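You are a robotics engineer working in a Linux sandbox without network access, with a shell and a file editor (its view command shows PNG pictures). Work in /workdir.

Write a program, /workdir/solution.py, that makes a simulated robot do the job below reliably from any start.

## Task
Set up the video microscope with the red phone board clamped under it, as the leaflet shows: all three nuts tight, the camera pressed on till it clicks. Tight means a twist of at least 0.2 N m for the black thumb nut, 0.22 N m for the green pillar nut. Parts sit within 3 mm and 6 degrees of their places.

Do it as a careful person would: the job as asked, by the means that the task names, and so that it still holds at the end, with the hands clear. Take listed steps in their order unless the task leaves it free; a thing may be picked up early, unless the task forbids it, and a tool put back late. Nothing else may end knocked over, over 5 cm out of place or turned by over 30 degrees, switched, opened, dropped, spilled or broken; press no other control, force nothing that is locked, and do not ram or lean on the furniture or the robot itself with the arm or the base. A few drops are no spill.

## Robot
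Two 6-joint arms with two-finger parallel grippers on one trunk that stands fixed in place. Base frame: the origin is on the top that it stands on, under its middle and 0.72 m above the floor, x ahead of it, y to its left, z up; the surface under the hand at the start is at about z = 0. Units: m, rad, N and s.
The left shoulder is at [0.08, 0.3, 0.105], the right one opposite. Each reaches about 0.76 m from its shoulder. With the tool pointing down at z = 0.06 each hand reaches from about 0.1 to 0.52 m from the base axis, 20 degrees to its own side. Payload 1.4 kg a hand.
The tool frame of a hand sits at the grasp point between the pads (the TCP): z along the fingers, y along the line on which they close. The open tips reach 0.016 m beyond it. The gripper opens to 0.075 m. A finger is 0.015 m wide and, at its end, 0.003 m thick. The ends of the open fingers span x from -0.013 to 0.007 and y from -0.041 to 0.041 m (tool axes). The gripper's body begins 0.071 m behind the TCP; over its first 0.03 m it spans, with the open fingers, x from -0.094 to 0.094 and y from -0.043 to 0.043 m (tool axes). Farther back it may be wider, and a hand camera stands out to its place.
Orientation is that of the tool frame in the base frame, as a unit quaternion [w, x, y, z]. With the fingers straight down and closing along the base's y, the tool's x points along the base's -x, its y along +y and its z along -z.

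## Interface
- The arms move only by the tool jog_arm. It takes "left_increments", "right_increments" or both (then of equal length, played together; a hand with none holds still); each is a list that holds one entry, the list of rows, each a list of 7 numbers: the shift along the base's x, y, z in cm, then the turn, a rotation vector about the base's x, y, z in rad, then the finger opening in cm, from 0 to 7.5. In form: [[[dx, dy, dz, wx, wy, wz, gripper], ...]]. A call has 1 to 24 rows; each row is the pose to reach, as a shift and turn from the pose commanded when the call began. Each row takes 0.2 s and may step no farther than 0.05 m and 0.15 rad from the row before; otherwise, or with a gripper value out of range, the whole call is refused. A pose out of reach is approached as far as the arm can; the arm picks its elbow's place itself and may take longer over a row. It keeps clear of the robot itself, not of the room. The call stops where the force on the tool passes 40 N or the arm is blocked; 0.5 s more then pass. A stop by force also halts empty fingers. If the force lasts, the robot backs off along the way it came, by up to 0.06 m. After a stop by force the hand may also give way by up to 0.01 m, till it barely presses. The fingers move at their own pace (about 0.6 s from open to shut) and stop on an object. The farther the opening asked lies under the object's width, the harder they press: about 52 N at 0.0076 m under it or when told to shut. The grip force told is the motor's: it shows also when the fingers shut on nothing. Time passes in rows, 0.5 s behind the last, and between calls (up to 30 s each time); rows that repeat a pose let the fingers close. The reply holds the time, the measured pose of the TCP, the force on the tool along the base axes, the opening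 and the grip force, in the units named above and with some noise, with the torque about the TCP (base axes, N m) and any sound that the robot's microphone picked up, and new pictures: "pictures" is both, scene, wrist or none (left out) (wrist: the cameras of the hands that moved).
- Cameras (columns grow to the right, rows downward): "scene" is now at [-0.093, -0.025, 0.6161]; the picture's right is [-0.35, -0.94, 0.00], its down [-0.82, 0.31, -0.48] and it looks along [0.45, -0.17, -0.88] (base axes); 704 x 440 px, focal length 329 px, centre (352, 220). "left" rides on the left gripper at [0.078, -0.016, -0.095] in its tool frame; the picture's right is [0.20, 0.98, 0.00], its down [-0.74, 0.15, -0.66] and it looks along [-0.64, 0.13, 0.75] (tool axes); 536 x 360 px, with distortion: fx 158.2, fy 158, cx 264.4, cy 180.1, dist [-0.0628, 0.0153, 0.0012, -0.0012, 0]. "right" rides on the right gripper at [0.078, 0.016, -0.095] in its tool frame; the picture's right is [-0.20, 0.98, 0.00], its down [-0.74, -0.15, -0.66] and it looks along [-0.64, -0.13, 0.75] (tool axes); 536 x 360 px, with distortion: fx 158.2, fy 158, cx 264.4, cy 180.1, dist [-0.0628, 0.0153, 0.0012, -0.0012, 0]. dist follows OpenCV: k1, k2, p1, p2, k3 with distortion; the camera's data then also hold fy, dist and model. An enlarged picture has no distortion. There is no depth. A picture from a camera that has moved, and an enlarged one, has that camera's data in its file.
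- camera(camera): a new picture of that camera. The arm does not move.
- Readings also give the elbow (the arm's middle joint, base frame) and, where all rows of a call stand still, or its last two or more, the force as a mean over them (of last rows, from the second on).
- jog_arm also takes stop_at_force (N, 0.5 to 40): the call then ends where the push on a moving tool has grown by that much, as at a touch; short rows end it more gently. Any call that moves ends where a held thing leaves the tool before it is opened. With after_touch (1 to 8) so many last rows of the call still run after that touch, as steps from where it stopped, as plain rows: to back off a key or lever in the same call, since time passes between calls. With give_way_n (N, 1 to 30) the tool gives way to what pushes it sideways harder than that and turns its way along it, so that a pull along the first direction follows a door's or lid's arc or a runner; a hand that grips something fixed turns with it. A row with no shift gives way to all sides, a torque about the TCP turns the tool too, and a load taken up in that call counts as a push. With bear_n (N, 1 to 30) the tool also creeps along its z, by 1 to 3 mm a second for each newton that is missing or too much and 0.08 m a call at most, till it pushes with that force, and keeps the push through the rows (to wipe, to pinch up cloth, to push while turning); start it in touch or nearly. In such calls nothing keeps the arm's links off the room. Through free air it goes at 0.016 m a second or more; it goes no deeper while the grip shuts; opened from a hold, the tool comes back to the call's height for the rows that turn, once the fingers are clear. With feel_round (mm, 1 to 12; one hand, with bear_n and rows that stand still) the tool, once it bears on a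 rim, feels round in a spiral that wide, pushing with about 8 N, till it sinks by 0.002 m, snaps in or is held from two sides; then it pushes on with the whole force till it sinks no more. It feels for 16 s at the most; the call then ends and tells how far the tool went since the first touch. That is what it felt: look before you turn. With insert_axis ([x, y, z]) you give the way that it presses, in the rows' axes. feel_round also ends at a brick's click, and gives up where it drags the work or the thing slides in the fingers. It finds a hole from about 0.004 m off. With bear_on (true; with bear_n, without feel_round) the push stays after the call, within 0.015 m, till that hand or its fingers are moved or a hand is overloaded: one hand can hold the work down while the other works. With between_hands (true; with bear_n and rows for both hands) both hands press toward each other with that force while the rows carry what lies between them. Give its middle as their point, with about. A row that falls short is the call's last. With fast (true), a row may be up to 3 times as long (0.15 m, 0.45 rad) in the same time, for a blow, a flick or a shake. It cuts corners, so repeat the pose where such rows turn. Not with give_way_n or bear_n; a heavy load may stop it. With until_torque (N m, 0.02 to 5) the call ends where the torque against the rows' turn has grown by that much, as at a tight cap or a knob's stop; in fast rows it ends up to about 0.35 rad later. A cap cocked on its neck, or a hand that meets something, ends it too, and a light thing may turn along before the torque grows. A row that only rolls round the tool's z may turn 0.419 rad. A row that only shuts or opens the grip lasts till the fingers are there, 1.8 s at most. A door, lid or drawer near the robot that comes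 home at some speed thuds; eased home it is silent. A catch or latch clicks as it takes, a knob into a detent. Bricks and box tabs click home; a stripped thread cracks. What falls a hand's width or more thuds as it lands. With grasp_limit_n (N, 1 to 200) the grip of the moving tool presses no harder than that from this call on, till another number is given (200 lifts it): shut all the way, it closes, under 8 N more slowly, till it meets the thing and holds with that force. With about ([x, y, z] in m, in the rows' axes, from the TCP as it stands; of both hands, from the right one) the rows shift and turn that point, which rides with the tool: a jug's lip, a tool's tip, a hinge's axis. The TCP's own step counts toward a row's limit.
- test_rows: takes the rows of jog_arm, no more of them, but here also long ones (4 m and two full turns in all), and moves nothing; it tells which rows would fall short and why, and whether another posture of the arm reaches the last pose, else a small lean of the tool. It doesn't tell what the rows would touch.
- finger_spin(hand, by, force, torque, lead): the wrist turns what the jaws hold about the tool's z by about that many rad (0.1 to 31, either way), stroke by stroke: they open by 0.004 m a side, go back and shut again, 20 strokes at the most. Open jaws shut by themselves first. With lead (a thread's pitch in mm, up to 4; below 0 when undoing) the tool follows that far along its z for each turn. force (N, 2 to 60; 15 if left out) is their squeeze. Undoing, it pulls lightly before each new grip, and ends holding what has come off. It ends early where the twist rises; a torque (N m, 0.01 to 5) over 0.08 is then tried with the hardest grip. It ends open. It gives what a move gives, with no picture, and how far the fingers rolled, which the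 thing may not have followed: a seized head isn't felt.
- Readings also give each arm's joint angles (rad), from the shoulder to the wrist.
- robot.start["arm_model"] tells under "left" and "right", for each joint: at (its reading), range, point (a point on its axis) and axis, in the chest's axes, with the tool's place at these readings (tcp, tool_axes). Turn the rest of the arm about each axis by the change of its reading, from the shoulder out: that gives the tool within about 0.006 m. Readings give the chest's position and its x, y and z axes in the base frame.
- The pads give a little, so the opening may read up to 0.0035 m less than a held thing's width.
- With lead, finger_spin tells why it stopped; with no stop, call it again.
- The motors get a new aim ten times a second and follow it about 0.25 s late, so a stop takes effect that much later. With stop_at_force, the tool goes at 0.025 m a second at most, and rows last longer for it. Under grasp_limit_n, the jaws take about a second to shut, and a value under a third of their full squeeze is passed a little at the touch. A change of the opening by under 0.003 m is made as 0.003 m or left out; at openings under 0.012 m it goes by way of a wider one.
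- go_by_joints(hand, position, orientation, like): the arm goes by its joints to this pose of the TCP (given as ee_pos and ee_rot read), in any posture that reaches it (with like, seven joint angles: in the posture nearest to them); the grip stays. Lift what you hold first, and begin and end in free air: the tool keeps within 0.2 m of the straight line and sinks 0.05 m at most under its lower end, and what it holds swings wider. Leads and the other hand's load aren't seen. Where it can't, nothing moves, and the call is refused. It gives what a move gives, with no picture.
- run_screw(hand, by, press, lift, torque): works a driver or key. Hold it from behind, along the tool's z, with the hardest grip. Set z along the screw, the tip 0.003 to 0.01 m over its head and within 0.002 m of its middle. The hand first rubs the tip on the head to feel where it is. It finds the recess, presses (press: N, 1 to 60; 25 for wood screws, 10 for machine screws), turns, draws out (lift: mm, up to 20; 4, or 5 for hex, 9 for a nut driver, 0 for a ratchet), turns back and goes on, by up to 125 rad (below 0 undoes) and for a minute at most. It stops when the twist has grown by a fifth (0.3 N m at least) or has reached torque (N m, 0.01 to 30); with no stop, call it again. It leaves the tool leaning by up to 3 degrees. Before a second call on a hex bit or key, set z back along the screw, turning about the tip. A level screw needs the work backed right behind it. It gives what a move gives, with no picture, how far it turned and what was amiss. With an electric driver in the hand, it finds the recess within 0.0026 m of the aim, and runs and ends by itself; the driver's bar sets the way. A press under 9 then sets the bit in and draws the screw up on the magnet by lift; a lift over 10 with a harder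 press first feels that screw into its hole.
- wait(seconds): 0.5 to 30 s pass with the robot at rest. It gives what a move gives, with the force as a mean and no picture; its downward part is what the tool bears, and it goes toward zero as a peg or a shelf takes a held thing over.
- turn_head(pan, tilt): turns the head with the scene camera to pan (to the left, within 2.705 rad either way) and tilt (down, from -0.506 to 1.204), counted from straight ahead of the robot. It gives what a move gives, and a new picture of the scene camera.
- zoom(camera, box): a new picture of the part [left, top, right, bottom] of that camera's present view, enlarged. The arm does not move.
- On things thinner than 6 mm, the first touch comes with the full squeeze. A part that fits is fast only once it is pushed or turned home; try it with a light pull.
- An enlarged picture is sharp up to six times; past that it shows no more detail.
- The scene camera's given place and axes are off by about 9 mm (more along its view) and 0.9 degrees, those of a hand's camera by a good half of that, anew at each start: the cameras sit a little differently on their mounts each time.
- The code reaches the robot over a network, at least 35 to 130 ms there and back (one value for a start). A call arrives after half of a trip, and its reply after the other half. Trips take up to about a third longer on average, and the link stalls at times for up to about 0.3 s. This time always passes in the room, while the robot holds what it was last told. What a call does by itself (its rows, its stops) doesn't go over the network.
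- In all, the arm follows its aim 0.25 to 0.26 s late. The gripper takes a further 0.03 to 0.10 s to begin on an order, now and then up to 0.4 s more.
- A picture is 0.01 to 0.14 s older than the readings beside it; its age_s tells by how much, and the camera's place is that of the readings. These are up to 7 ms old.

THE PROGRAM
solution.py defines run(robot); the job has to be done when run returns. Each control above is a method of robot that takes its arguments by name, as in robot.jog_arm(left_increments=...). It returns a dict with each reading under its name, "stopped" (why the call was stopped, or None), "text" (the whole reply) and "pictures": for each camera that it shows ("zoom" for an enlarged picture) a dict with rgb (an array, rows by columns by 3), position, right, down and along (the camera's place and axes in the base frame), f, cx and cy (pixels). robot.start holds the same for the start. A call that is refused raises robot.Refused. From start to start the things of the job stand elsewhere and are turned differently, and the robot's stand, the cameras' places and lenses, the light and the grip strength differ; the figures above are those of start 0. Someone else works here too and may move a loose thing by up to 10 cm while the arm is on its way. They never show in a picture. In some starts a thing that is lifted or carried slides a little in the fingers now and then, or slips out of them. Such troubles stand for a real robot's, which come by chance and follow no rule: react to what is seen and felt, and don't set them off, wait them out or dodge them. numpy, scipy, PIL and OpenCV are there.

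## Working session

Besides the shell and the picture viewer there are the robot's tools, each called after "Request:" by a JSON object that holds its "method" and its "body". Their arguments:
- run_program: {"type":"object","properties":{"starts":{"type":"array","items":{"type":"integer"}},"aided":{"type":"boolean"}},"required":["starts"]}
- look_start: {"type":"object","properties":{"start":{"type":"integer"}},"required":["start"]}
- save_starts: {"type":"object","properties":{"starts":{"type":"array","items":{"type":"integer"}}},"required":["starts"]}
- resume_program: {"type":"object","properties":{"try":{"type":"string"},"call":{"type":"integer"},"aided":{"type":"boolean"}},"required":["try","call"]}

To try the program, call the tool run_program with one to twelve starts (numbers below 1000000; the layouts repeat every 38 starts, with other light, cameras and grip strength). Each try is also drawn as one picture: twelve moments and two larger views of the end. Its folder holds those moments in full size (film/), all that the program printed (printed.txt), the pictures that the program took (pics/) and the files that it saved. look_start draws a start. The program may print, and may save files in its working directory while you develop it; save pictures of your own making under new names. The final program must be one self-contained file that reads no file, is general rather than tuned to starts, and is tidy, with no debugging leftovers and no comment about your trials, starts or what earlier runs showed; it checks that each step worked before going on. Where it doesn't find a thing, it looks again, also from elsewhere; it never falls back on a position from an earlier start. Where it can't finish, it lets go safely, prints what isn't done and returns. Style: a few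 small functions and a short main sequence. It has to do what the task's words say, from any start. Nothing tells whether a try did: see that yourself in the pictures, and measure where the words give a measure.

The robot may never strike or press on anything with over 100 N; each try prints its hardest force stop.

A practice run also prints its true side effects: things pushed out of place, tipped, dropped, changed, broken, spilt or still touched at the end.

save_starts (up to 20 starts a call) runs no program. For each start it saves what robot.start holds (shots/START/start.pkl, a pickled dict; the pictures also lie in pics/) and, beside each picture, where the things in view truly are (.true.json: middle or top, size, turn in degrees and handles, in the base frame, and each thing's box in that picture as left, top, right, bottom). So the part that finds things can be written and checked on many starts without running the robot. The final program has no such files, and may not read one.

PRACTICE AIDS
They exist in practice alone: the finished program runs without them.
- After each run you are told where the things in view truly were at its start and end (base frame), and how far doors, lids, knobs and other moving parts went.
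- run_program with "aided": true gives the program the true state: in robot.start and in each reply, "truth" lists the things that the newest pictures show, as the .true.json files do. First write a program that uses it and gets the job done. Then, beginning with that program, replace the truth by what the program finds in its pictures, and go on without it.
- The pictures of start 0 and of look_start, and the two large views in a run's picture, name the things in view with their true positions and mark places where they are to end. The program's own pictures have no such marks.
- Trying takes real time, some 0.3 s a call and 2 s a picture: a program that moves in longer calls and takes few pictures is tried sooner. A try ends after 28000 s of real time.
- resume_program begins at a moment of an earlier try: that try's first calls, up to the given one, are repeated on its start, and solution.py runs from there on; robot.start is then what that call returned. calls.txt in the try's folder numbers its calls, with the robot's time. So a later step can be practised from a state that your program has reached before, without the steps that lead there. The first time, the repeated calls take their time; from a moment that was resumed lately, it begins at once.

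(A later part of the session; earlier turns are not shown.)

```bash
cd /workdir; cat dev/src/70_plan*
```

```text
# ---------------------------------------------------------------- choosing a hand and a grasp

TILTS = np.radians([-60, -50, -40, -30, -20, -10, 0, 10, 20, 30, 40, 45, 50, 53, 56, 58, 62, 70])
PAD = np.array([(x, 0, z) for x in np.linspace(-7, 7, 8) for z in np.linspace(-8, TIP, 17)])
DIRECTIONS = unit(np.array([v for v in product(range(-10, 11), repeat=3) if max(map(abs, v)) == 10]))
STANDOFF = 32.0                                   # how far the hand stays back before and after a grasp


@dataclass(frozen=True)
class Pinch:
    """Where a part can be held: between faces that far apart across a level direction, with the tips down to low."""
    width: float
    low: float
    high: float
    across: float = 0.0
    at: tuple = (0.0, 0.0)
    cost: float = 0.0
    squeeze: float = FULL_SQUEEZE

    def tool(self, side, tilt):
        """The tool's pose in the part's frame; its fingers lean by tilt about the line on which they close.

        The hand's camera hangs lower than the tips of fingers that lean far, so these take the part higher up.
        """
        R = rz(self.across + side * PI / 2) @ ry(PI - tilt)
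        pad, low = PAD @ R.T, max(self.low, min(135 * (tilt - 0.9), self.high - 6))
        bottom = pad[:, 2].min()
        middle = pad[pad[:, 2] - bottom < self.high - low].mean(0)
        return pose((self.at[0] - middle[0], self.at[1] - middle[1], low - bottom), R)

    def lying(self, lie):
        """The pinch on the same spot of a part that lies so, in the table's axes; if it lies on one of the faces, on top and bottom."""
        across, (x, y, z) = lie[:3, :3] @ rz(self.across)[:, 0], apply(lie, (*self.at, (self.low + self.high) / 2))
        if lie[2, 2] > 0.7:
            yield self
        elif abs(across[2]) < 0.1:
            low, high = (z - 8, z + 2) if lie[2, 2] > -0.7 else (lie[2, 3] - self.high + 1, lie[2, 3] - self.low)
            yield replace(self, low=max(low, 0.6), high=high, across=math.atan2(across[1], across[0]), at=(x, y))
        elif abs(across[2]) > 0.99:
            (x, y, _), top = apply(lie, (*self.at, self.high / 2)), z + self.width / 2
            yield replace(self, width=self.high, low=top - 10, high=top, across=math.atan2(lie[1, 2], lie[0, 2]), at=(x, y))


@dataclass
class Seat:
    """Where a part belongs on a host.

    The part meets its guide entry mm higher, fits it closely from snug mm and may be let go below let_go mm.
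    A nut meets its thread at thread mm and needs that twist in N m. A short guide lets the part lean by give rad.
    """
    host: Thing
    local: np.ndarray
    entry: float
    snug: float
    let_go: float = 0.0
    thread: float = 0.0
    twist: float = 0.0
    click: bool = False
    give: float = 0.0

    @property
    def T(self):
        return self.host.T @ self.local

    def allow_for_play(self):
        """A host that sits on a long guide itself may have rocked on it."""
        if self.host.shape not in (STAND, CRADLE):
            self.host.loosen(spread((0.15, 0.15, 0.5), 0.015))


class Part(Thing):
    def __init__(self, belief, name, shape, symmetry, pinches, seat, rest=0.0):
        super().__init__(belief, name, shape, symmetry, rest)
        self.pinches, self.seat, self.loose = pinches, seat, bool(seat.twist or seat.click)
        self.failed, self.origin, self.in_reach = [], None, False

    @property
    def miss(self):
        """Its offset from its seat."""
        return self.T[:3, 3] - self.seat.T[:3, 3]

    @property
    def near_seat(self):
        return (self.seat.host.seated or self.seat.host.shape is STAND) and norm(self.miss[:2]) < 12 and self.miss[2] > -6 and self.upright

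    @property
    def engaged(self):
        """Whether it is well on its guide."""
        return self.near_seat and self.miss[2] < self.seat.snug - 3.2

    @property
    def home(self):
        """Whether it is on its seat; what lies between low guides must not ride on them."""
        miss, leniency = gap(self.seat.T, self.T), 0.4 * len(self.failed)
        if self.seat.snug > 6:
            return self.found and norm(miss[:3]) < 2.5 + leniency and norm(miss[3:]) < 0.08 + leniency / 30
        rise = (self.corners - apply(self.seat.T, self.shape.corners))[:, 2].max()
        return self.found and norm(miss[:3]) < 2.5 and norm(miss[3:]) < 0.08 and rise < 1.3 + leniency


@dataclass
class Plan:
    """One move of a part, from where it lies to its seat or to a stopover."""
    part: Part
    arm: Arm
    pinch: Pinch
    grasp: np.ndarray                             # the tool's pose in the part's frame
    cost: float
    skew: float = 0.0                             # by how much the closing fingers have to turn the part
    plumb: tuple = (0, 0, 1)                      # about this axis of its own
    pick_turn: np.ndarray = None                  # which of the part's like sides faces the hand, where it lies
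    seat_turn: np.ndarray = None                  # and on its seat
    drop: float = 0.0                             # how far above the seat the hand has to let go
    sweep: float = 0.0                            # how far it can turn a nut clockwise from there
    stopover: np.ndarray = None                   # where on the table the part is to go instead
    lean: float = 0.0                             # how far from upright it has to be let go there
    up: tuple = (0, 0, 1)                         # with this direction of its own upward

    @property
    def approach(self):
        """The tool's pose in the part's frame before the fingers close."""
        pivot = pose(apply(self.grasp, (0, 0, 6)))
        return pivot @ pose(R=rot(np.multiply(self.skew, self.plumb))) @ inv(pivot) @ self.grasp

    @property
    def opening(self):
        return min(self.pinch.width + 13 + 50 * abs(self.skew), WIDE_OPEN)

    @property
    def goal(self):
        return self.part.seat.T @ self.seat_turn

    @property
    def leaning(self):
        """The pose, in its upright frame, of the part as it leans on its lowest corner."""
        corners = self.part.shape.corners
        foot = corners[np.argmin(corners @ self.up)]
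        return pose(foot * (1, 1, 0), rot(self.lean * unit(np.cross(self.up, UP)))) @ pose(-foot)

    @property
    def retreat(self):
        """How far the hand has to draw back after letting go."""
        return STANDOFF + self.part.shape.radius * (self.lean > 0)

    @property
    def hand(self):
        """The middles, in the part's frame, and the radii of balls round the open hand."""
        balls = hand_balls(round(self.opening), -16 * SIDE[self.arm.hand])
        return apply(self.grasp, balls[:, :3]), padded(balls[:, 3])

    @property
    def fits(self):
        """Whether the open hand keeps clear of the part itself."""
        middles, radii = self.hand
        return (self.part.shape.distance(middles) > radii).all()

    def headroom(self, ups):
        """How far the open hand stays over the table when the part touches it with that direction of its own upward."""
        middles, radii = self.hand
        return (np.inner(ups, middles) - radii).min(-1) + 7 - np.inner(ups, self.part.shape.corners).min(-1)

    def like(self, other):
        return self.arm is other.arm and self.pinch == other.pinch and norm(gap(self.grasp, other.grasp)[3:]) < 0.2


def strain(bench, arm, poses, opening, without=()):
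    """A cost for taking the tool through these poses; infinite if it can't be done."""
    path = [arm.solve(T) for T in poses]
    if any(q is None for q in path):
        return np.inf
    room = bench.clearance(arm, [arm.joints(lifted(T, 2.0)) if T[2, 3] < 60 else q for T, q in zip(poses, path)], opening, without=without).min()
    leeway, stretch = min(arm.leeway(q) for q in path), min(q[2] for q in path)
    if room < 0.5:
        return np.inf
    return max(0, 1 - room / 6) + max(0, 1 - leeway / 0.15) + max(0, 0.9 - stretch) + 0.2 * abs(path[0][4]) + 0.05 * abs(path[0][5])


def in_sight(arm, q, points, bodies):
    """Which of the points these bodies do not hide from the hand's camera at those joint angles."""
    eye = (arm.tool(q) @ arm.camera.local)[:3, 3]
    return cast(bodies, eye, unit(points - eye))[0] > np.linalg.norm(points - eye, axis=1) - 1


def hidden(bench, plan, q, T):
    """Whether other things hide most of the part, at that pose, from the hand's camera at those joint angles."""
    return in_sight(plan.arm, q, apply(T, plan.part.shape.sketch), bench.scene(plan.part)).mean() < 0.45


def pick_cost(bench, plan, T, without=(), retreat=STANDOFF):
    """A cost for taking the part from that pose, or for setting it down there."""
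    arm, tool = plan.arm, T @ plan.approach
    if arm.solve(tool) is None:
        return np.inf
    poses = [backed(tool, back) for back in np.arange(0, retreat + 1, STANDOFF / 2)] + [arm.raised(tool, STANDOFF)]
    cost = strain(bench, arm, poses, plan.opening, without)
    return cost + 2.0 * (cost < np.inf and hidden(bench, plan, arm.joints(backed(tool, STANDOFF)), T))


def seat_cost(bench, plan, T):
    """A cost for setting the part down at T from above, and the height at which it has to be let go."""
    seat, tool, opening = plan.part.seat, lifted(T @ plan.grasp, max(-plan.pinch.low, 0)), plan.pinch.width + 8
    if plan.arm.solve(lifted(tool, seat.snug + 4)) is None:
        return np.inf, 0.0
    hover = [plan.arm.eased(lifted(tool, height), T[:3, 3] + UP * height) for height in (seat.entry + 6, seat.entry + 14)]
    entering = strain(bench, plan.arm, [lifted(tool, seat.snug + 4), *hover], opening, [plan.part])
    for drop in np.arange(0, seat.let_go + 0.1, 12) if entering < np.inf else ():
        low = lifted(tool, drop)
        back = plan.arm.scope(low, STANDOFF) if seat.give else STANDOFF
        cost = strain(bench, plan.arm, [low, backed(low, back), lifted(tool, (drop + seat.entry) / 2)], opening, [plan.part])
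        if cost < np.inf:
            return max(entering, cost) + 0.012 * drop + 0.03 * (STANDOFF - back), drop
    return np.inf, 0.0


def cheapest(plans):
    return sorted((plan for plan in plans if plan.cost < np.inf), key=lambda plan: plan.cost)


def grasps(bench, part, lie=np.eye(4)):
    """Ways to hold the part as it lies; straight down is liked best, and what went wrong before less."""
    upright, pinches = lie[2, 2] > 0.7, [lying for pinch in part.pinches for lying in pinch.lying(lie)]
    frame, sides = (np.eye(4), (1, -1)[:1 + part.symmetry % 2]) if upright else (inv(lie), (1, -1))
    plans = [Plan(part, arm, pinch, frame @ pinch.tool(side, tilt), pinch.cost + (0.5 * tilt if tilt > 0 else -2 * tilt))
             for arm, pinch, side, tilt in product(bench.arms, pinches, sides, TILTS)]
    return cheapest(replace(plan, cost=plan.cost + 0.6 * sum(map(plan.like, part.failed))) for plan in plans if plan.fits)


def seatings(bench, part):
    """All ways to hold the part that let a hand set it on its seat."""
    plans, turns = grasps(bench, part), part.turns()
    turns += [pose(5 * UP, ry(-times * part.seat.give)) @ pose(-5 * UP) for times in (1, 1.5, 2) if part.seat.give]
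    for plan in plans:
        costs, drops = np.array([seat_cost(bench, plan, part.seat.T @ turn) for turn in turns]).T
        costs += [0.5 * (math.acos(turn[2, 2]) / (part.seat.give or 1)) ** 2 for turn in turns]
        best, cost = costs.argmin(), costs.min()
        if part.seat.twist:
            cost, best, steps = min((costs[np.arange(k - n, k + 1)].mean() + 4 / n, k, n) for k in range(ROUND) for n in range(2, 9))
            plan.sweep = steps * 2 * PI / ROUND
        plan.seat_turn, plan.drop = turns[best], drops[best]
        plan.cost += cost
    return cheapest(plans)


def picks(bench, plans, count=1, without=()):
    """The best few of these plans for their part as it lies."""
    best = []
    for plan in plans:
        if len(best) == count and plan.cost > best[-1].cost:
            break
        part, ways = plan.part, []
        turns = part.turns()
        if part.reversible and not part.upright:
            turns += [pose((0, 0, part.shape.hi[2]), ry(PI)) @ turn for turn in turns]
        for skew in (0, 0.25, -0.25, 0.45, -0.45)[:1 if part.symmetry == ROUND and part.upright else 3 if part.rest else 5]:
            if not ways:
                skewed = [replace(plan, skew=skew, plumb=(part.T @ turn)[2, :3], pick_turn=turn, cost=plan.cost + 6 * abs(skew)) for turn in turns]
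                ways = cheapest(replace(way, cost=way.cost + pick_cost(bench, way, part.T @ way.pick_turn, without)) for way in skewed)
        best = cheapest(best + ways[:1])[:count]
    return best


@contextmanager
def foreseen(bench, part):
    """The bench as it will be when the part's turn has come."""
    earlier = {other: (other.parent, other.local, other.found) for other in bench.parts[:bench.parts.index(part)] if not other.seated}
    for other in earlier:
        other.parent, other.local, other.found = other.seat.host, other.seat.local, True
    yield
    for other, state in earlier.items():
        other.parent, other.local, other.found = state


def free_spots(bench, part, lie=np.eye(4)):
    """Poses for the part, lying so, on open table, the handiest first."""
    grid = np.stack(np.meshgrid(np.arange(0, 640, 10), np.arange(-600, 600, 10), 10.0, indexing='ij'), -1).reshape(-1, 3)
    fixed = bench.scene(part) + [(FOOT_ZONE, arm.foot) for arm in bench.arms] + [MAST]
    room = np.min([bench.clutter.distance(grid)] + [shape.distance(apply(inv(T), grid)) for shape, T in fixed], 0).reshape(64, 120)
    places, spots = grid[(np.abs(grid[:, 0] - 320) < 200) & (np.abs(grid[:, 1]) < 480)] * (1, 1, 0), []
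    for turn in np.arange(0, 2 * PI / (part.symmetry if abs(lie[2, 2]) > 0.7 else 1) - 0.01, PI / 6):
        T = pose(R=rz(turn)) @ pose(-apply(lie, part.shape.middle) * (1, 1, 0)) @ lie
        cells = np.round((places[:, None] + apply(T, part.shape.sketch) - grid[0]) / 10).astype(int)
        least = room[cells[..., 0], cells[..., 1]].min(1)
        merit = np.where(least > 17, np.minimum(least, 50) - 0.06 * np.linalg.norm(places - (280, 0, 0), axis=1), -np.inf)
        for _ in range(16):
            best = merit.argmax()
            spots.append((merit[best], pose(places[best]) @ T))
            merit[np.linalg.norm(places - places[best], axis=1) < 70] = -np.inf
    return [T for merit, T in sorted(spots, key=lambda spot: -spot[0]) if merit > -np.inf]


def setting_down(bench, plans, T):
    """The best of these plans for setting their part down at T."""
    part = plans[0].part
    ways = [replace(plan, seat_turn=turn @ plan.leaning, stopover=T) for plan in plans for turn in part.turns()[::max(part.symmetry // 8, 1)]]
    costs = [way.cost + pick_cost(bench, replace(way, skew=0), T @ way.seat_turn, [part], way.retreat) for way in ways]
    return replace(ways[np.argmin(costs)], cost=min(costs))


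def by_hand(bench, plans):
    return [[plan for plan in plans if plan.arm is arm] for arm in bench.arms]


def holds(bench, part):
    return grasps(bench, part, part.lie(part.T))


def best_stopover(bench, plans, spots, onward, most=np.inf):
    """One of the plans, made to end at the spot from which the onward plans cost least, and less than most."""
    firsts, best = [first for own in by_hand(bench, plans) for first in picks(bench, own, 6)], None
    if not firsts:
        return None
    part = firsts[0].part
    with foreseen(bench, part):
        costs = [min(setting_down(bench, onward, T).cost if onward else 9, 9) + k / len(spots) / 2 for k, T in enumerate(spots)]
    for k in np.argsort(costs):
        if costs[k] < most and norm(gap(part.T, spots[k]) * (1, 1, 1, 100, 100, 100 / part.symmetry)) > 40:
            first = setting_down(bench, firsts, spots[k])
            if (cost := costs[k] + first.cost * (2 if first.lean else 1 / 3)) < most:
                most, best = cost, first
    return best


def rightings(bench, part, spots):
    """Ways to hold a part that has fallen over, and to let it go at one of these spots as nearly upright as the table allows."""
    plans = []
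    for plan in holds(bench, part):
        headroom = plan.headroom(DIRECTIONS)
        for up in {tuple(max(DIRECTIONS[headroom > margin], key=UP.dot, default=-UP)) for margin in (6.5, 16)}:
            lean = math.acos(up[2])
            plans.append(replace(plan, up=up, lean=lean, cost=plan.cost / 2 + 3 * lean + bench.chance.uniform(0, 0.4)))
    return [plan for plan in cheapest(plans)[:150] if any(setting_down(bench, [plan], T).cost < np.inf for T in spots[:36])]


def stopover(bench, part, most=np.inf):
    """A plan to stand the part in a place from which it can be seated for less than most, or else in any handy place.

    A part that has fallen over and lies badly for standing it up is first laid down turned another way.
    """
    spots = free_spots(bench, part)
    with foreseen(bench, part):
        onward = [plan for own in by_hand(bench, [plan for plan in seatings(bench, part) if plan.headroom(UP) > 0]) for plan in own[:4]]
    if part.upright:
        return best_stopover(bench, holds(bench, part), spots, onward, most)
    plans = rightings(bench, part, spots)
    best = best_stopover(bench, plans, spots, onward, most)
    if not plans or most < np.inf or best and best.lean < plans[0].lean + 0.3:
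        return best
    onward = [replace(plan, up=UP, lean=0, cost=plan.cost - plans[0].cost) for plan in plans[:8]]
    return best_stopover(bench, holds(bench, part), free_spots(bench, part, part.lie(part.T)), onward, 4) or best


def hindrances(bench, part):
    """The fewest loose parts that have to go before a hand can get at this one."""
    others = [other for other in bench.parts if other.found and not other.seated and other is not part and other.shape is not BOARD]
    others = sorted((other for other in others if norm(other.middle - part.middle) < 300), key=lambda other: -other.shape.radius)
    for other in list(others):
        if picks(bench, holds(bench, part), without=[o for o in others if o is not other]):
            others.remove(other)
    return others if picks(bench, holds(bench, part), without=others) else []


def way_out(bench, part, depth=2):
    """A plan to move the part aside or, if it is hemmed in, one that is in its way."""
    plan = None if part.shape is BOARD and part.upright else stopover(bench, part)
    for other in hindrances(bench, part) if depth and not plan else ():
        plan = plan or way_out(bench, other, depth - 1)
    return plan


def shut_in(bench, part):
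    """Whether the part will be much harder to get at when its turn has come than it is now."""
    now = picks(bench, holds(bench, part))
    with foreseen(bench, part):
        then = picks(bench, holds(bench, part))
    return bool(now) and (not then or then[0].cost > now[0].cost + 0.6)


def choose(bench, part):
    """The next move toward getting the part onto its seat."""
    for later in bench.parts[bench.parts.index(part) + 1:] if part.shape is BRACKET else ():
        if later.found and not later.in_reach:
            later.in_reach = True
            if shut_in(bench, later) and (plan := stopover(bench, later)):
                return plan
    plans = seatings(bench, part)
    if not plans:
        raise Hopeless(f'no hand can reach the place of the {part.name}')
    if part.loose and part.engaged:
        return replace(plans[0], pick_turn=pose(R=rz(yaw_of(plans[0].goal) - yaw_of(part.T))))
    for direct in picks(bench, plans, without=[part.seat.host] * (part.shape is BOARD)):
        awkward = direct.cost > plans[0].cost + 1.6 and part.shape is not BOARD
        return awkward and stopover(bench, part, direct.cost - 1.0) or direct
    if plan := way_out(bench, part):
        return plan
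    raise Hopeless(f'no hand can take the {part.name} as it lies')


def add_kit(bench):
    """Enters the parts, in the order of the leaflet."""
    def part(name, shape, symmetry, pinches, host, place, entry, snug=None, turn=0.0, rest=0.0, **fastening):
        seat = Seat(host, pose(place, rz(turn)), entry, snug or entry, **fastening)
        return bench.add(Part(bench.belief, name, shape, symmetry, pinches, seat, rest))

    def on_pillar(name, shape, symmetry, pinches, z, give=0.0):
        return part(name, shape, symmetry, pinches, stand, (PILLAR_X, 0, z), PILLAR_TOP - z, 173 - z, let_go=max(155 - z, 0), give=give)

    def by_ring(width, high):
        return [Pinch(width, 2, high, across, (-PILLAR_X, 0), 1.2) for across in np.radians([45, 67, 90, 113, 135])]

    stand = bench.stand
    cradle = part('teal cradle', CRADLE, 2, [Pinch(56, 0.6, 5, 0, (0, y), abs(y) / 18, 6) for y in (0, 32, -32)], stand, (0, 0, 16.5), 4.5)
    part('red phone board', BOARD, 1, [Pinch(40, -3.2, 1.7)], cradle, (0, 0, 5), 2, rest=8)
    sides = ('left', STUD_Y, 0), ('right', -STUD_Y, PI)
    for side, y, turn in sides:
        part(f'{side} gold clamp', CLAMP, 1, [Pinch(20, 1, 8), Pinch(49, 2, 8, PI / 2, (0, -0.5), 0.3)], stand, (0, y, 22.6), STUD_TOP - 22.6, turn=turn)
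    for side, y, _ in sides:
        part(f'{side} thumb nut', THUMB_NUT, ROUND, [Pinch(26.2, 5, 15)], stand, (0, y, 30.4), 13.2, thread=6.5, twist=0.2)
    on_pillar('long spacer', LONG_SPACER, 4, [Pinch(30, 37, 55), Pinch(30, 10, 55)], 16)
    on_pillar('ring lamp', LAMP, 1, [Pinch(30, 4, 22, PI / 2), *by_ring(58, 16)], 71.4)
    on_pillar('orange spacer', SHORT_SPACER, 4, [Pinch(30, 3, 20)], 93.5)
    focus = on_pillar('focus arm', FOCUS_ARM, 1, [Pinch(30, 22, 40, PI / 2, (3, 0)), *by_ring(52, 18)], 113.5)
    by_arm = [Pinch(20.8, 2, 24, 0, (0, -y), y / 120) for y in (45, 85, 110, 132)]
    bracket = on_pillar('monitor bracket', BRACKET, 1, [Pinch(30, 2, 24), *by_arm], 153.8, 0.04)
    part('washer', WASHER, ROUND, [Pinch(32, 0.4, 5)], stand, (PILLAR_X, 0, 177.8), PILLAR_TOP - 177.8)
    part('green nut', PILLAR_NUT, ROUND, [Pinch(34.2, 5, 15)], stand, (PILLAR_X, 0, 181), 14, thread=7.5, twist=0.22)
    lens = part('zoom lens', LENS, ROUND, [Pinch(44, 44, 66)], focus, (-PILLAR_X, 0, -17), 35)
    part('blue camera', CAMERA, ROUND, [Pinch(44, 8, 36)], lens, (0, 0, 75.5), 10.5, click=True)
    by_faces = [Pinch(14, low, 78, 0, (0, y), (y / 90) ** 2) for low, y in (*product((55, 24), (0, 35, -35)), (23, -43))]
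    part('monitor', MONITOR, 1, by_faces, bracket, (0, -84.3, 6), 18, rest=4, let_go=11, give=0.07)
```

```bash
cd /workdir; cat dev/src/80_survey* dev/src/90_main*
```

```text
# ---------------------------------------------------------------- getting to know the bench

SURE, DOUBTFUL = 0.42, 0.2                        # merits of a sighting


def rise(arm):
    """Takes a hand from where it starts up and back over its own foot."""
    (x, y, _), path, T = arm.T[:3, 3], [], arm.T
    for height, tilt in ((135, 0.05), (175, 0.2), (220, 0.38), (290, 0.65)):
        start, T = T, pose((x, y, height), ry(PI - tilt))
        path += arm.along(T, start=start)
    arm.send(path)
    arm.swing(PARKED)


def mark(thing, surveys):
    for survey in surveys:
        survey.camera.recall(survey.view)
        survey.explain(thing.shape, thing.T)


def sight(bench, thing, survey):
    """The best fit of the thing in a wide view, with its merit and the way it lies; in doubt, that is upright."""
    survey.camera.recall(survey.view)
    on_knob = thing.lies((0.7, 3.3))[1:] if thing.shape is FOCUS_ARM else []
    finds = [(*survey.find(thing, lie, bench.scene(thing) + survey.bodies), lie, survey) for lie in thing.lies() + on_knob]
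    return max(finds, key=lambda find: find[0] * (1.12 if find is finds[0] else 1))


def sunk(bench, thing, T):
    """Whether the thing, at that pose, would be well inside another."""
    shape, level = thing.shape, np.abs(T[2, :3]) < 0.7
    inner = np.concatenate([shape.middle + (shape.points - shape.middle) * np.where(level, share, 1) for share in (0.3, 0.8)])
    return any(other.distance(apply(inv(U) @ T, inner)).min() < -0.5 for other, U in bench.scene(thing))


def repose(bench, thing, T, lie, eye):
    """Where on its line of sight a thing rests that was seen at T, and the doubt about that."""
    way = (eye - T[:3, 3]) / (eye - T[:3, 3])[2]
    level = levelled(pose(way * (lie[2, 3] - T[2, 3])) @ T, lie)
    aslant = norm(gap(level, T)[3:]) > 0.1
    if not (thing.dropped and (aslant or sunk(bench, thing, level))):
        return level, ON_TABLE
    T = pose(-way * apply(T, thing.shape.corners)[:, 2].min()) @ T if aslant else level
    while sunk(bench, thing, T):
        T = pose(way / 2) @ T
    return T, spread((25, 25, 1.5), (0.05, 0.05, 0.2))


def adopt(bench, thing, fit, lie, survey):
    """Takes the thing to be where the fit says; if it is new, it and its holder are entered in the first surveys."""
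    survey.camera.recall(survey.view)
    thing.put(None, *repose(bench, thing, fit.T, lie, survey.view.T[:3, 3]))
    thing.found = bench.learn(survey.camera, thing, fit)
    if not thing.mapped:
        for other in bench.surveys:
            other.camera.recall(other.view)
            if other is not survey and survey in bench.surveys:
                bench.see(other.view, other.camera, thing, least=0.6)
        thing.mapped = True
        mark(thing, bench.surveys)
        if thing.rest:
            holder = bench.add(Thing(bench.belief, 'holder', HOLDER if thing.shape is MONITOR else BLOCK, 2))
            holder.put(thing, lifted(thing.T, -thing.rest), spread(0.5, 0.005))
            holder.attach(None)
            holder.found = True
            mark(holder, bench.surveys)


def survey_table(bench):
    """Looks for the stand and all parts, the coloured and the large ones first, and maps what else stands about."""
    bench.surveys = [Survey(bench.head, bench.head.mosaic(pan, TABLE_GRID), bench.robot_bodies()) for pan in (0.5, -0.6)]
    for thing in sorted(bench.things, key=lambda t: (t is not bench.stand, np.ptp(t.shape.solids[0].colour) < 60, -t.shape.radius)):
        merit, *find = max((sight(bench, thing, survey) for survey in bench.surveys), key=lambda find: find[0])
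        if merit > SURE:
            adopt(bench, thing, *find)
    bench.clutter = Clutter(bench.surveys)


def see_fingers(bench, arm):
    """Learns how the hand's camera sits from a picture of the fingers."""
    jaws = bench.jaws
    jaws.shape = fingers(round(arm.width, 1))
    jaws.put(arm, arm.T, spread(0.1, 0.001))
    return bench.see(arm.camera.zoom(jaws.corners[jaws.shape.corners[:, 2] > -50]), arm.camera, jaws, least=0.35, others=[])


def outlooks(bench, arm, point, cost=norm, beside=(PARKED,)):
    """Joint angles, all in free air, at which the hand's camera has the point before it, sorted by a cost of the way from there to the camera."""
    choices = []
    for q in bench.chance.uniform((-1.7, -0.7, 0.6, -0.2, -0.9, -1.2), (1.7, 1.0, 2.2, 1.4, 0.9, 1.2), (12000, 6)):
        T = arm.tool(q)
        eye = T @ arm.camera.local
        x, y, z = apply(inv(eye), point)
        if 110 < T[2, 3] < 260 + 0.7 * point[2] and T[2, 2] < -0.4 and abs(x) < 0.7 * z and abs(y) < 0.45 * z and arm.nimble(q):
            choices.append((cost(eye[:3, 3] - point), q))
    choices = (q for _, q in sorted(choices, key=lambda choice: choice[0]) if (arm.balls(q, WIDE_OPEN) @ (0, 0, 1, -1)).min() > 92)
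    return list(islice((q for q in choices if bench.clearance(arm, [q], WIDE_OPEN, beside=beside)[0] > 36), 40))


def calibrate(bench):
    """Learns where the hands and cameras truly are, from unlike views of the stand and of the fingers."""
    bench.look(bench.head, [bench.stand])
    for arm in bench.arms:
        see_fingers(bench, arm)
        choices, visited = outlooks(bench, arm, bench.stand.middle), []
        for _ in choices[:4]:
            visited.append(max(choices, key=lambda q: min((norm(q - other) for other in visited), default=0)))
            bench.travel(arm, visited[-1])
            bench.look(arm.camera, [bench.stand])
            see_fingers(bench, arm)
    bench.clutter = Clutter(bench.surveys)


def peer(bench, interest):
    """A hand's view of the patch of table that is of most interest; what it shows is of no more interest after."""
    near = np.linalg.norm(TABLE_GRID[interest > 0, None] - TABLE_GRID[interest > 0], axis=2) < 70
    rows = np.flatnonzero(interest)[near[np.argmax(near @ interest[interest > 0])]]
    points, options = TABLE_GRID[rows] + 5 * UP, []
    for arm in bench.arms:
        for q in outlooks(bench, arm, points.mean(0)):
            shown = in_sight(arm, q, points, bench.scene() + arm.bodies(q)[:1])
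            options.append((shown @ interest[rows] / (300 + norm(arm.tool(q)[:3, 3] - points.mean(0))), arm, q, shown))
    interest[rows] /= 2
    if options:
        _, arm, q, shown = max(options, key=lambda option: option[0])
        interest[rows[shown]] = 0
        bench.travel(arm, q, WIDE_OPEN)
        yield Survey(arm.camera, arm.camera.zoom(points, 50), bench.robot_bodies())


def wide_views(bench, place, interest):
    """Ever more views of the table: round that place, all over, behind the arms, and into the places that stay of interest."""
    head, way = bench.head, place - bench.head.T[:3, 3]
    near = TABLE_GRID[np.linalg.norm((TABLE_GRID - place)[:, :2], axis=1) < 150]
    for arm in bench.arms:
        if len(near) and arm.T[2, 3] < 300:
            yield Survey(arm.camera, arm.camera.zoom(near), bench.robot_bodies())
        bench.park(arm)
    for pan, points in ((math.atan2(way[1], way[0]), near), (0.7, TABLE_GRID), (-0.8, TABLE_GRID)):
        yield Survey(head, head.mosaic(pan, points), bench.robot_bodies())
    for arm in bench.arms:
        behind = TABLE_GRID[(TABLE_GRID[:, 0] < 250) & (TABLE_GRID[:, 1] * SIDE[arm.hand] > 250)]
        for q in outlooks(bench, arm, np.array([300.0, 0, 0]))[:1]:
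            bench.travel(arm, q)
            yield Survey(head, head.mosaic(1.1 * SIDE[arm.hand], behind), bench.robot_bodies())
    for _ in range(10):
        if interest.any():
            yield from peer(bench, interest)


def clues(thing, survey, merit, fit):
    """How much each point of the table is worth a closer look: where the thing may show, or something else of its size does."""
    hints = list(zip(*survey.blots(thing.shape, 5.0)))
    hints += [(apply(fit.T, thing.shape.middle), 4 * merit)] if merit > DOUBTFUL else []
    return np.max([weight * (np.linalg.norm((TABLE_GRID - place)[:, :2], axis=1) < 30) for place, weight in hints + [(0, 0)]], 0)


def search(bench, thing):
    """Searches for a thing that was hidden, moved or dropped. What is hidden or doubtful gets a closer look."""
    place = thing.middle if thing.mapped else np.mean([other.middle for other in bench.things if other.found] or TABLE_GRID, 0)
    nearness = 1 / (1 + (np.linalg.norm((TABLE_GRID - place)[:, :2], axis=1) / (120 if thing.mapped else 400)) ** 2)
    nearness *= (bench.clutter.distance(TABLE_GRID + 100 * UP) > 15) & (TABLE_GRID[:, 0] > 0)
    vacant = np.min([shape.distance(apply(inv(T), TABLE_GRID + 3 * UP)) for shape, T in bench.scene() + bench.robot_bodies()], 0) > 8
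    interest, hinted = nearness * vacant, np.zeros(len(TABLE_GRID))
    for survey in wide_views(bench, place, interest):
        for other in bench.things:
            if other.found and other is not thing:
                mark(other, [survey])
        merit, fit, lie, _ = sight(bench, thing, survey)
        if merit > SURE:
            adopt(bench, thing, fit, lie, survey)
            bench.clutter = Clutter(bench.surveys)
            return True
        if survey.camera is bench.head:
            pixels = survey.view.project(TABLE_GRID)
            hinted = np.maximum(hinted, 8 * nearness * clues(thing, survey, merit, fit))
            interest[:] = np.maximum(interest * (~survey.view.inside(pixels) | survey.lookup(survey.covered | survey.robot, pixels)), hinted)
    return False


def find_again(bench, thing):
    """Searches twice at the most, the second time as for a thing that has fallen."""
    for _ in range(2):
        if search(bench, thing):
            return
        if thing.mapped:
            thing.lose()
    raise Hopeless(f'the {thing.name} is not to be found')


# ---------------------------------------------------------------- the job

def prepare(bench):
    """Finds the stand and the parts, and learns the errors of the arms and cameras."""
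    for arm in bench.arms:
        rise(arm)
    survey_table(bench)
    if not bench.stand.found:
        find_again(bench, bench.stand)
    calibrate(bench)
    for part in bench.parts:
        if not part.found:
            search(bench, part)


def deliver(bench, plan):
    """Brings the held part to its seat, fastens it and lets go."""
    part = plan.part
    if not (part.loose and part.engaged):
        lift(bench, plan)
        carry(bench, plan)
        if part.shape is BOARD:
            lay(bench, plan)
        else:
            enter(bench, plan)
            slide(bench, plan)
    if part.seat.twist:
        screw_down(plan)
    if part.seat.click:
        press_on(plan)
    let_go(plan, part.seat.host)
    check(bench, plan)
    if part.shape in (CRADLE, BOARD):
        nudge(bench, plan)
    if not part.seated:
        raise Trouble(f'the {part.name} does not sit right')


def advance(bench, part):
    """Takes the part to its seat or, if it lies badly for that, it or another to a handier place."""
    for thing in (bench.stand, *bench.parts):
        if not thing.found and (thing.mapped or thing in (bench.stand, part) or part.shape is BRACKET):
            find_again(bench, thing)
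            if not thing.upright:
                examine(bench, thing)
    bench.plan = plan = choose(bench, part)
    fetch(bench, plan)
    if plan.stopover is None:
        deliver(bench, plan)
    else:
        lift(bench, plan)
        set_down(bench, plan)


def withdraw(bench, arm):
    """Raises an empty hand over the loose things, as far as there is room."""
    path, room = [], min(bench.clearance(arm, [arm.q], arm.width)[0], 10) - 1
    for rise in np.arange(10, 125 - arm.T[2, 3], 10):
        q = arm.solve(lifted(arm.aimed, rise))
        if q is None or bench.clearance(arm, [q], arm.width)[0] < room:
            break
        path.append(q)
    arm.send(path)


def recover(bench, plan):
    """Frees the hand after something went wrong."""
    part, arm = plan.part, plan.arm
    if arm.held and part.engaged and plan.stopover is None:
        plan.drop = max(part.miss[2], 0)
        let_go(plan, part.seat.host)
        check(bench, plan)
    elif arm.held:
        lift(bench, plan)
        spots = [part.origin] if part.shape is BOARD else free_spots(bench, part) or [part.origin]
        spots += [] if part.origin[2, 2] > 0.7 else free_spots(bench, part, part.lie(part.origin))
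        set_down(bench, min((setting_down(bench, [plan], T) for T in spots), key=lambda way: way.cost))
    else:
        if arm.width < plan.pinch.width + 6:
            arm.grip(plan.opening)
        if part.near_seat and plan.stopover is None:
            check(bench, plan)
        elif not part.found:
            withdraw(bench, arm)


def install(bench, part):
    """Brings one part to its seat, beginning anew whenever something goes wrong."""
    unfinished = None
    for _ in range(14):
        try:
            if unfinished:
                recover(bench, unfinished)
            bench.plan = unfinished = None
            if not part.seated:
                advance(bench, part)
        except Trouble as trouble:
            print(f'{trouble}; trying again')
            unfinished = bench.plan
            if unfinished:
                unfinished.part.failed.append(unfinished)
        if part.seated and not unfinished:
            return
    raise Hopeless(f'the {part.name} could not be put in its place')


def finish(bench):
    """Lays down what is still held and takes both hands clear."""
    for arm in bench.arms:
        try:
            if arm.held:
                recover(bench, bench.plan)
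            bench.park(arm)
        except Trouble as trouble:
            print(f'The {arm.hand} hand is not clear: {trouble}')


def run(robot):
    bench = Bench(robot)
    add_kit(bench)
    try:
        prepare(bench)
        for part in bench.parts:
            install(bench, part)
    except (Trouble, Hopeless) as trouble:
        print(f'Stopped: {trouble}. Not in place:', ', '.join(part.name for part in bench.parts if not part.seated))
    finish(bench)
```

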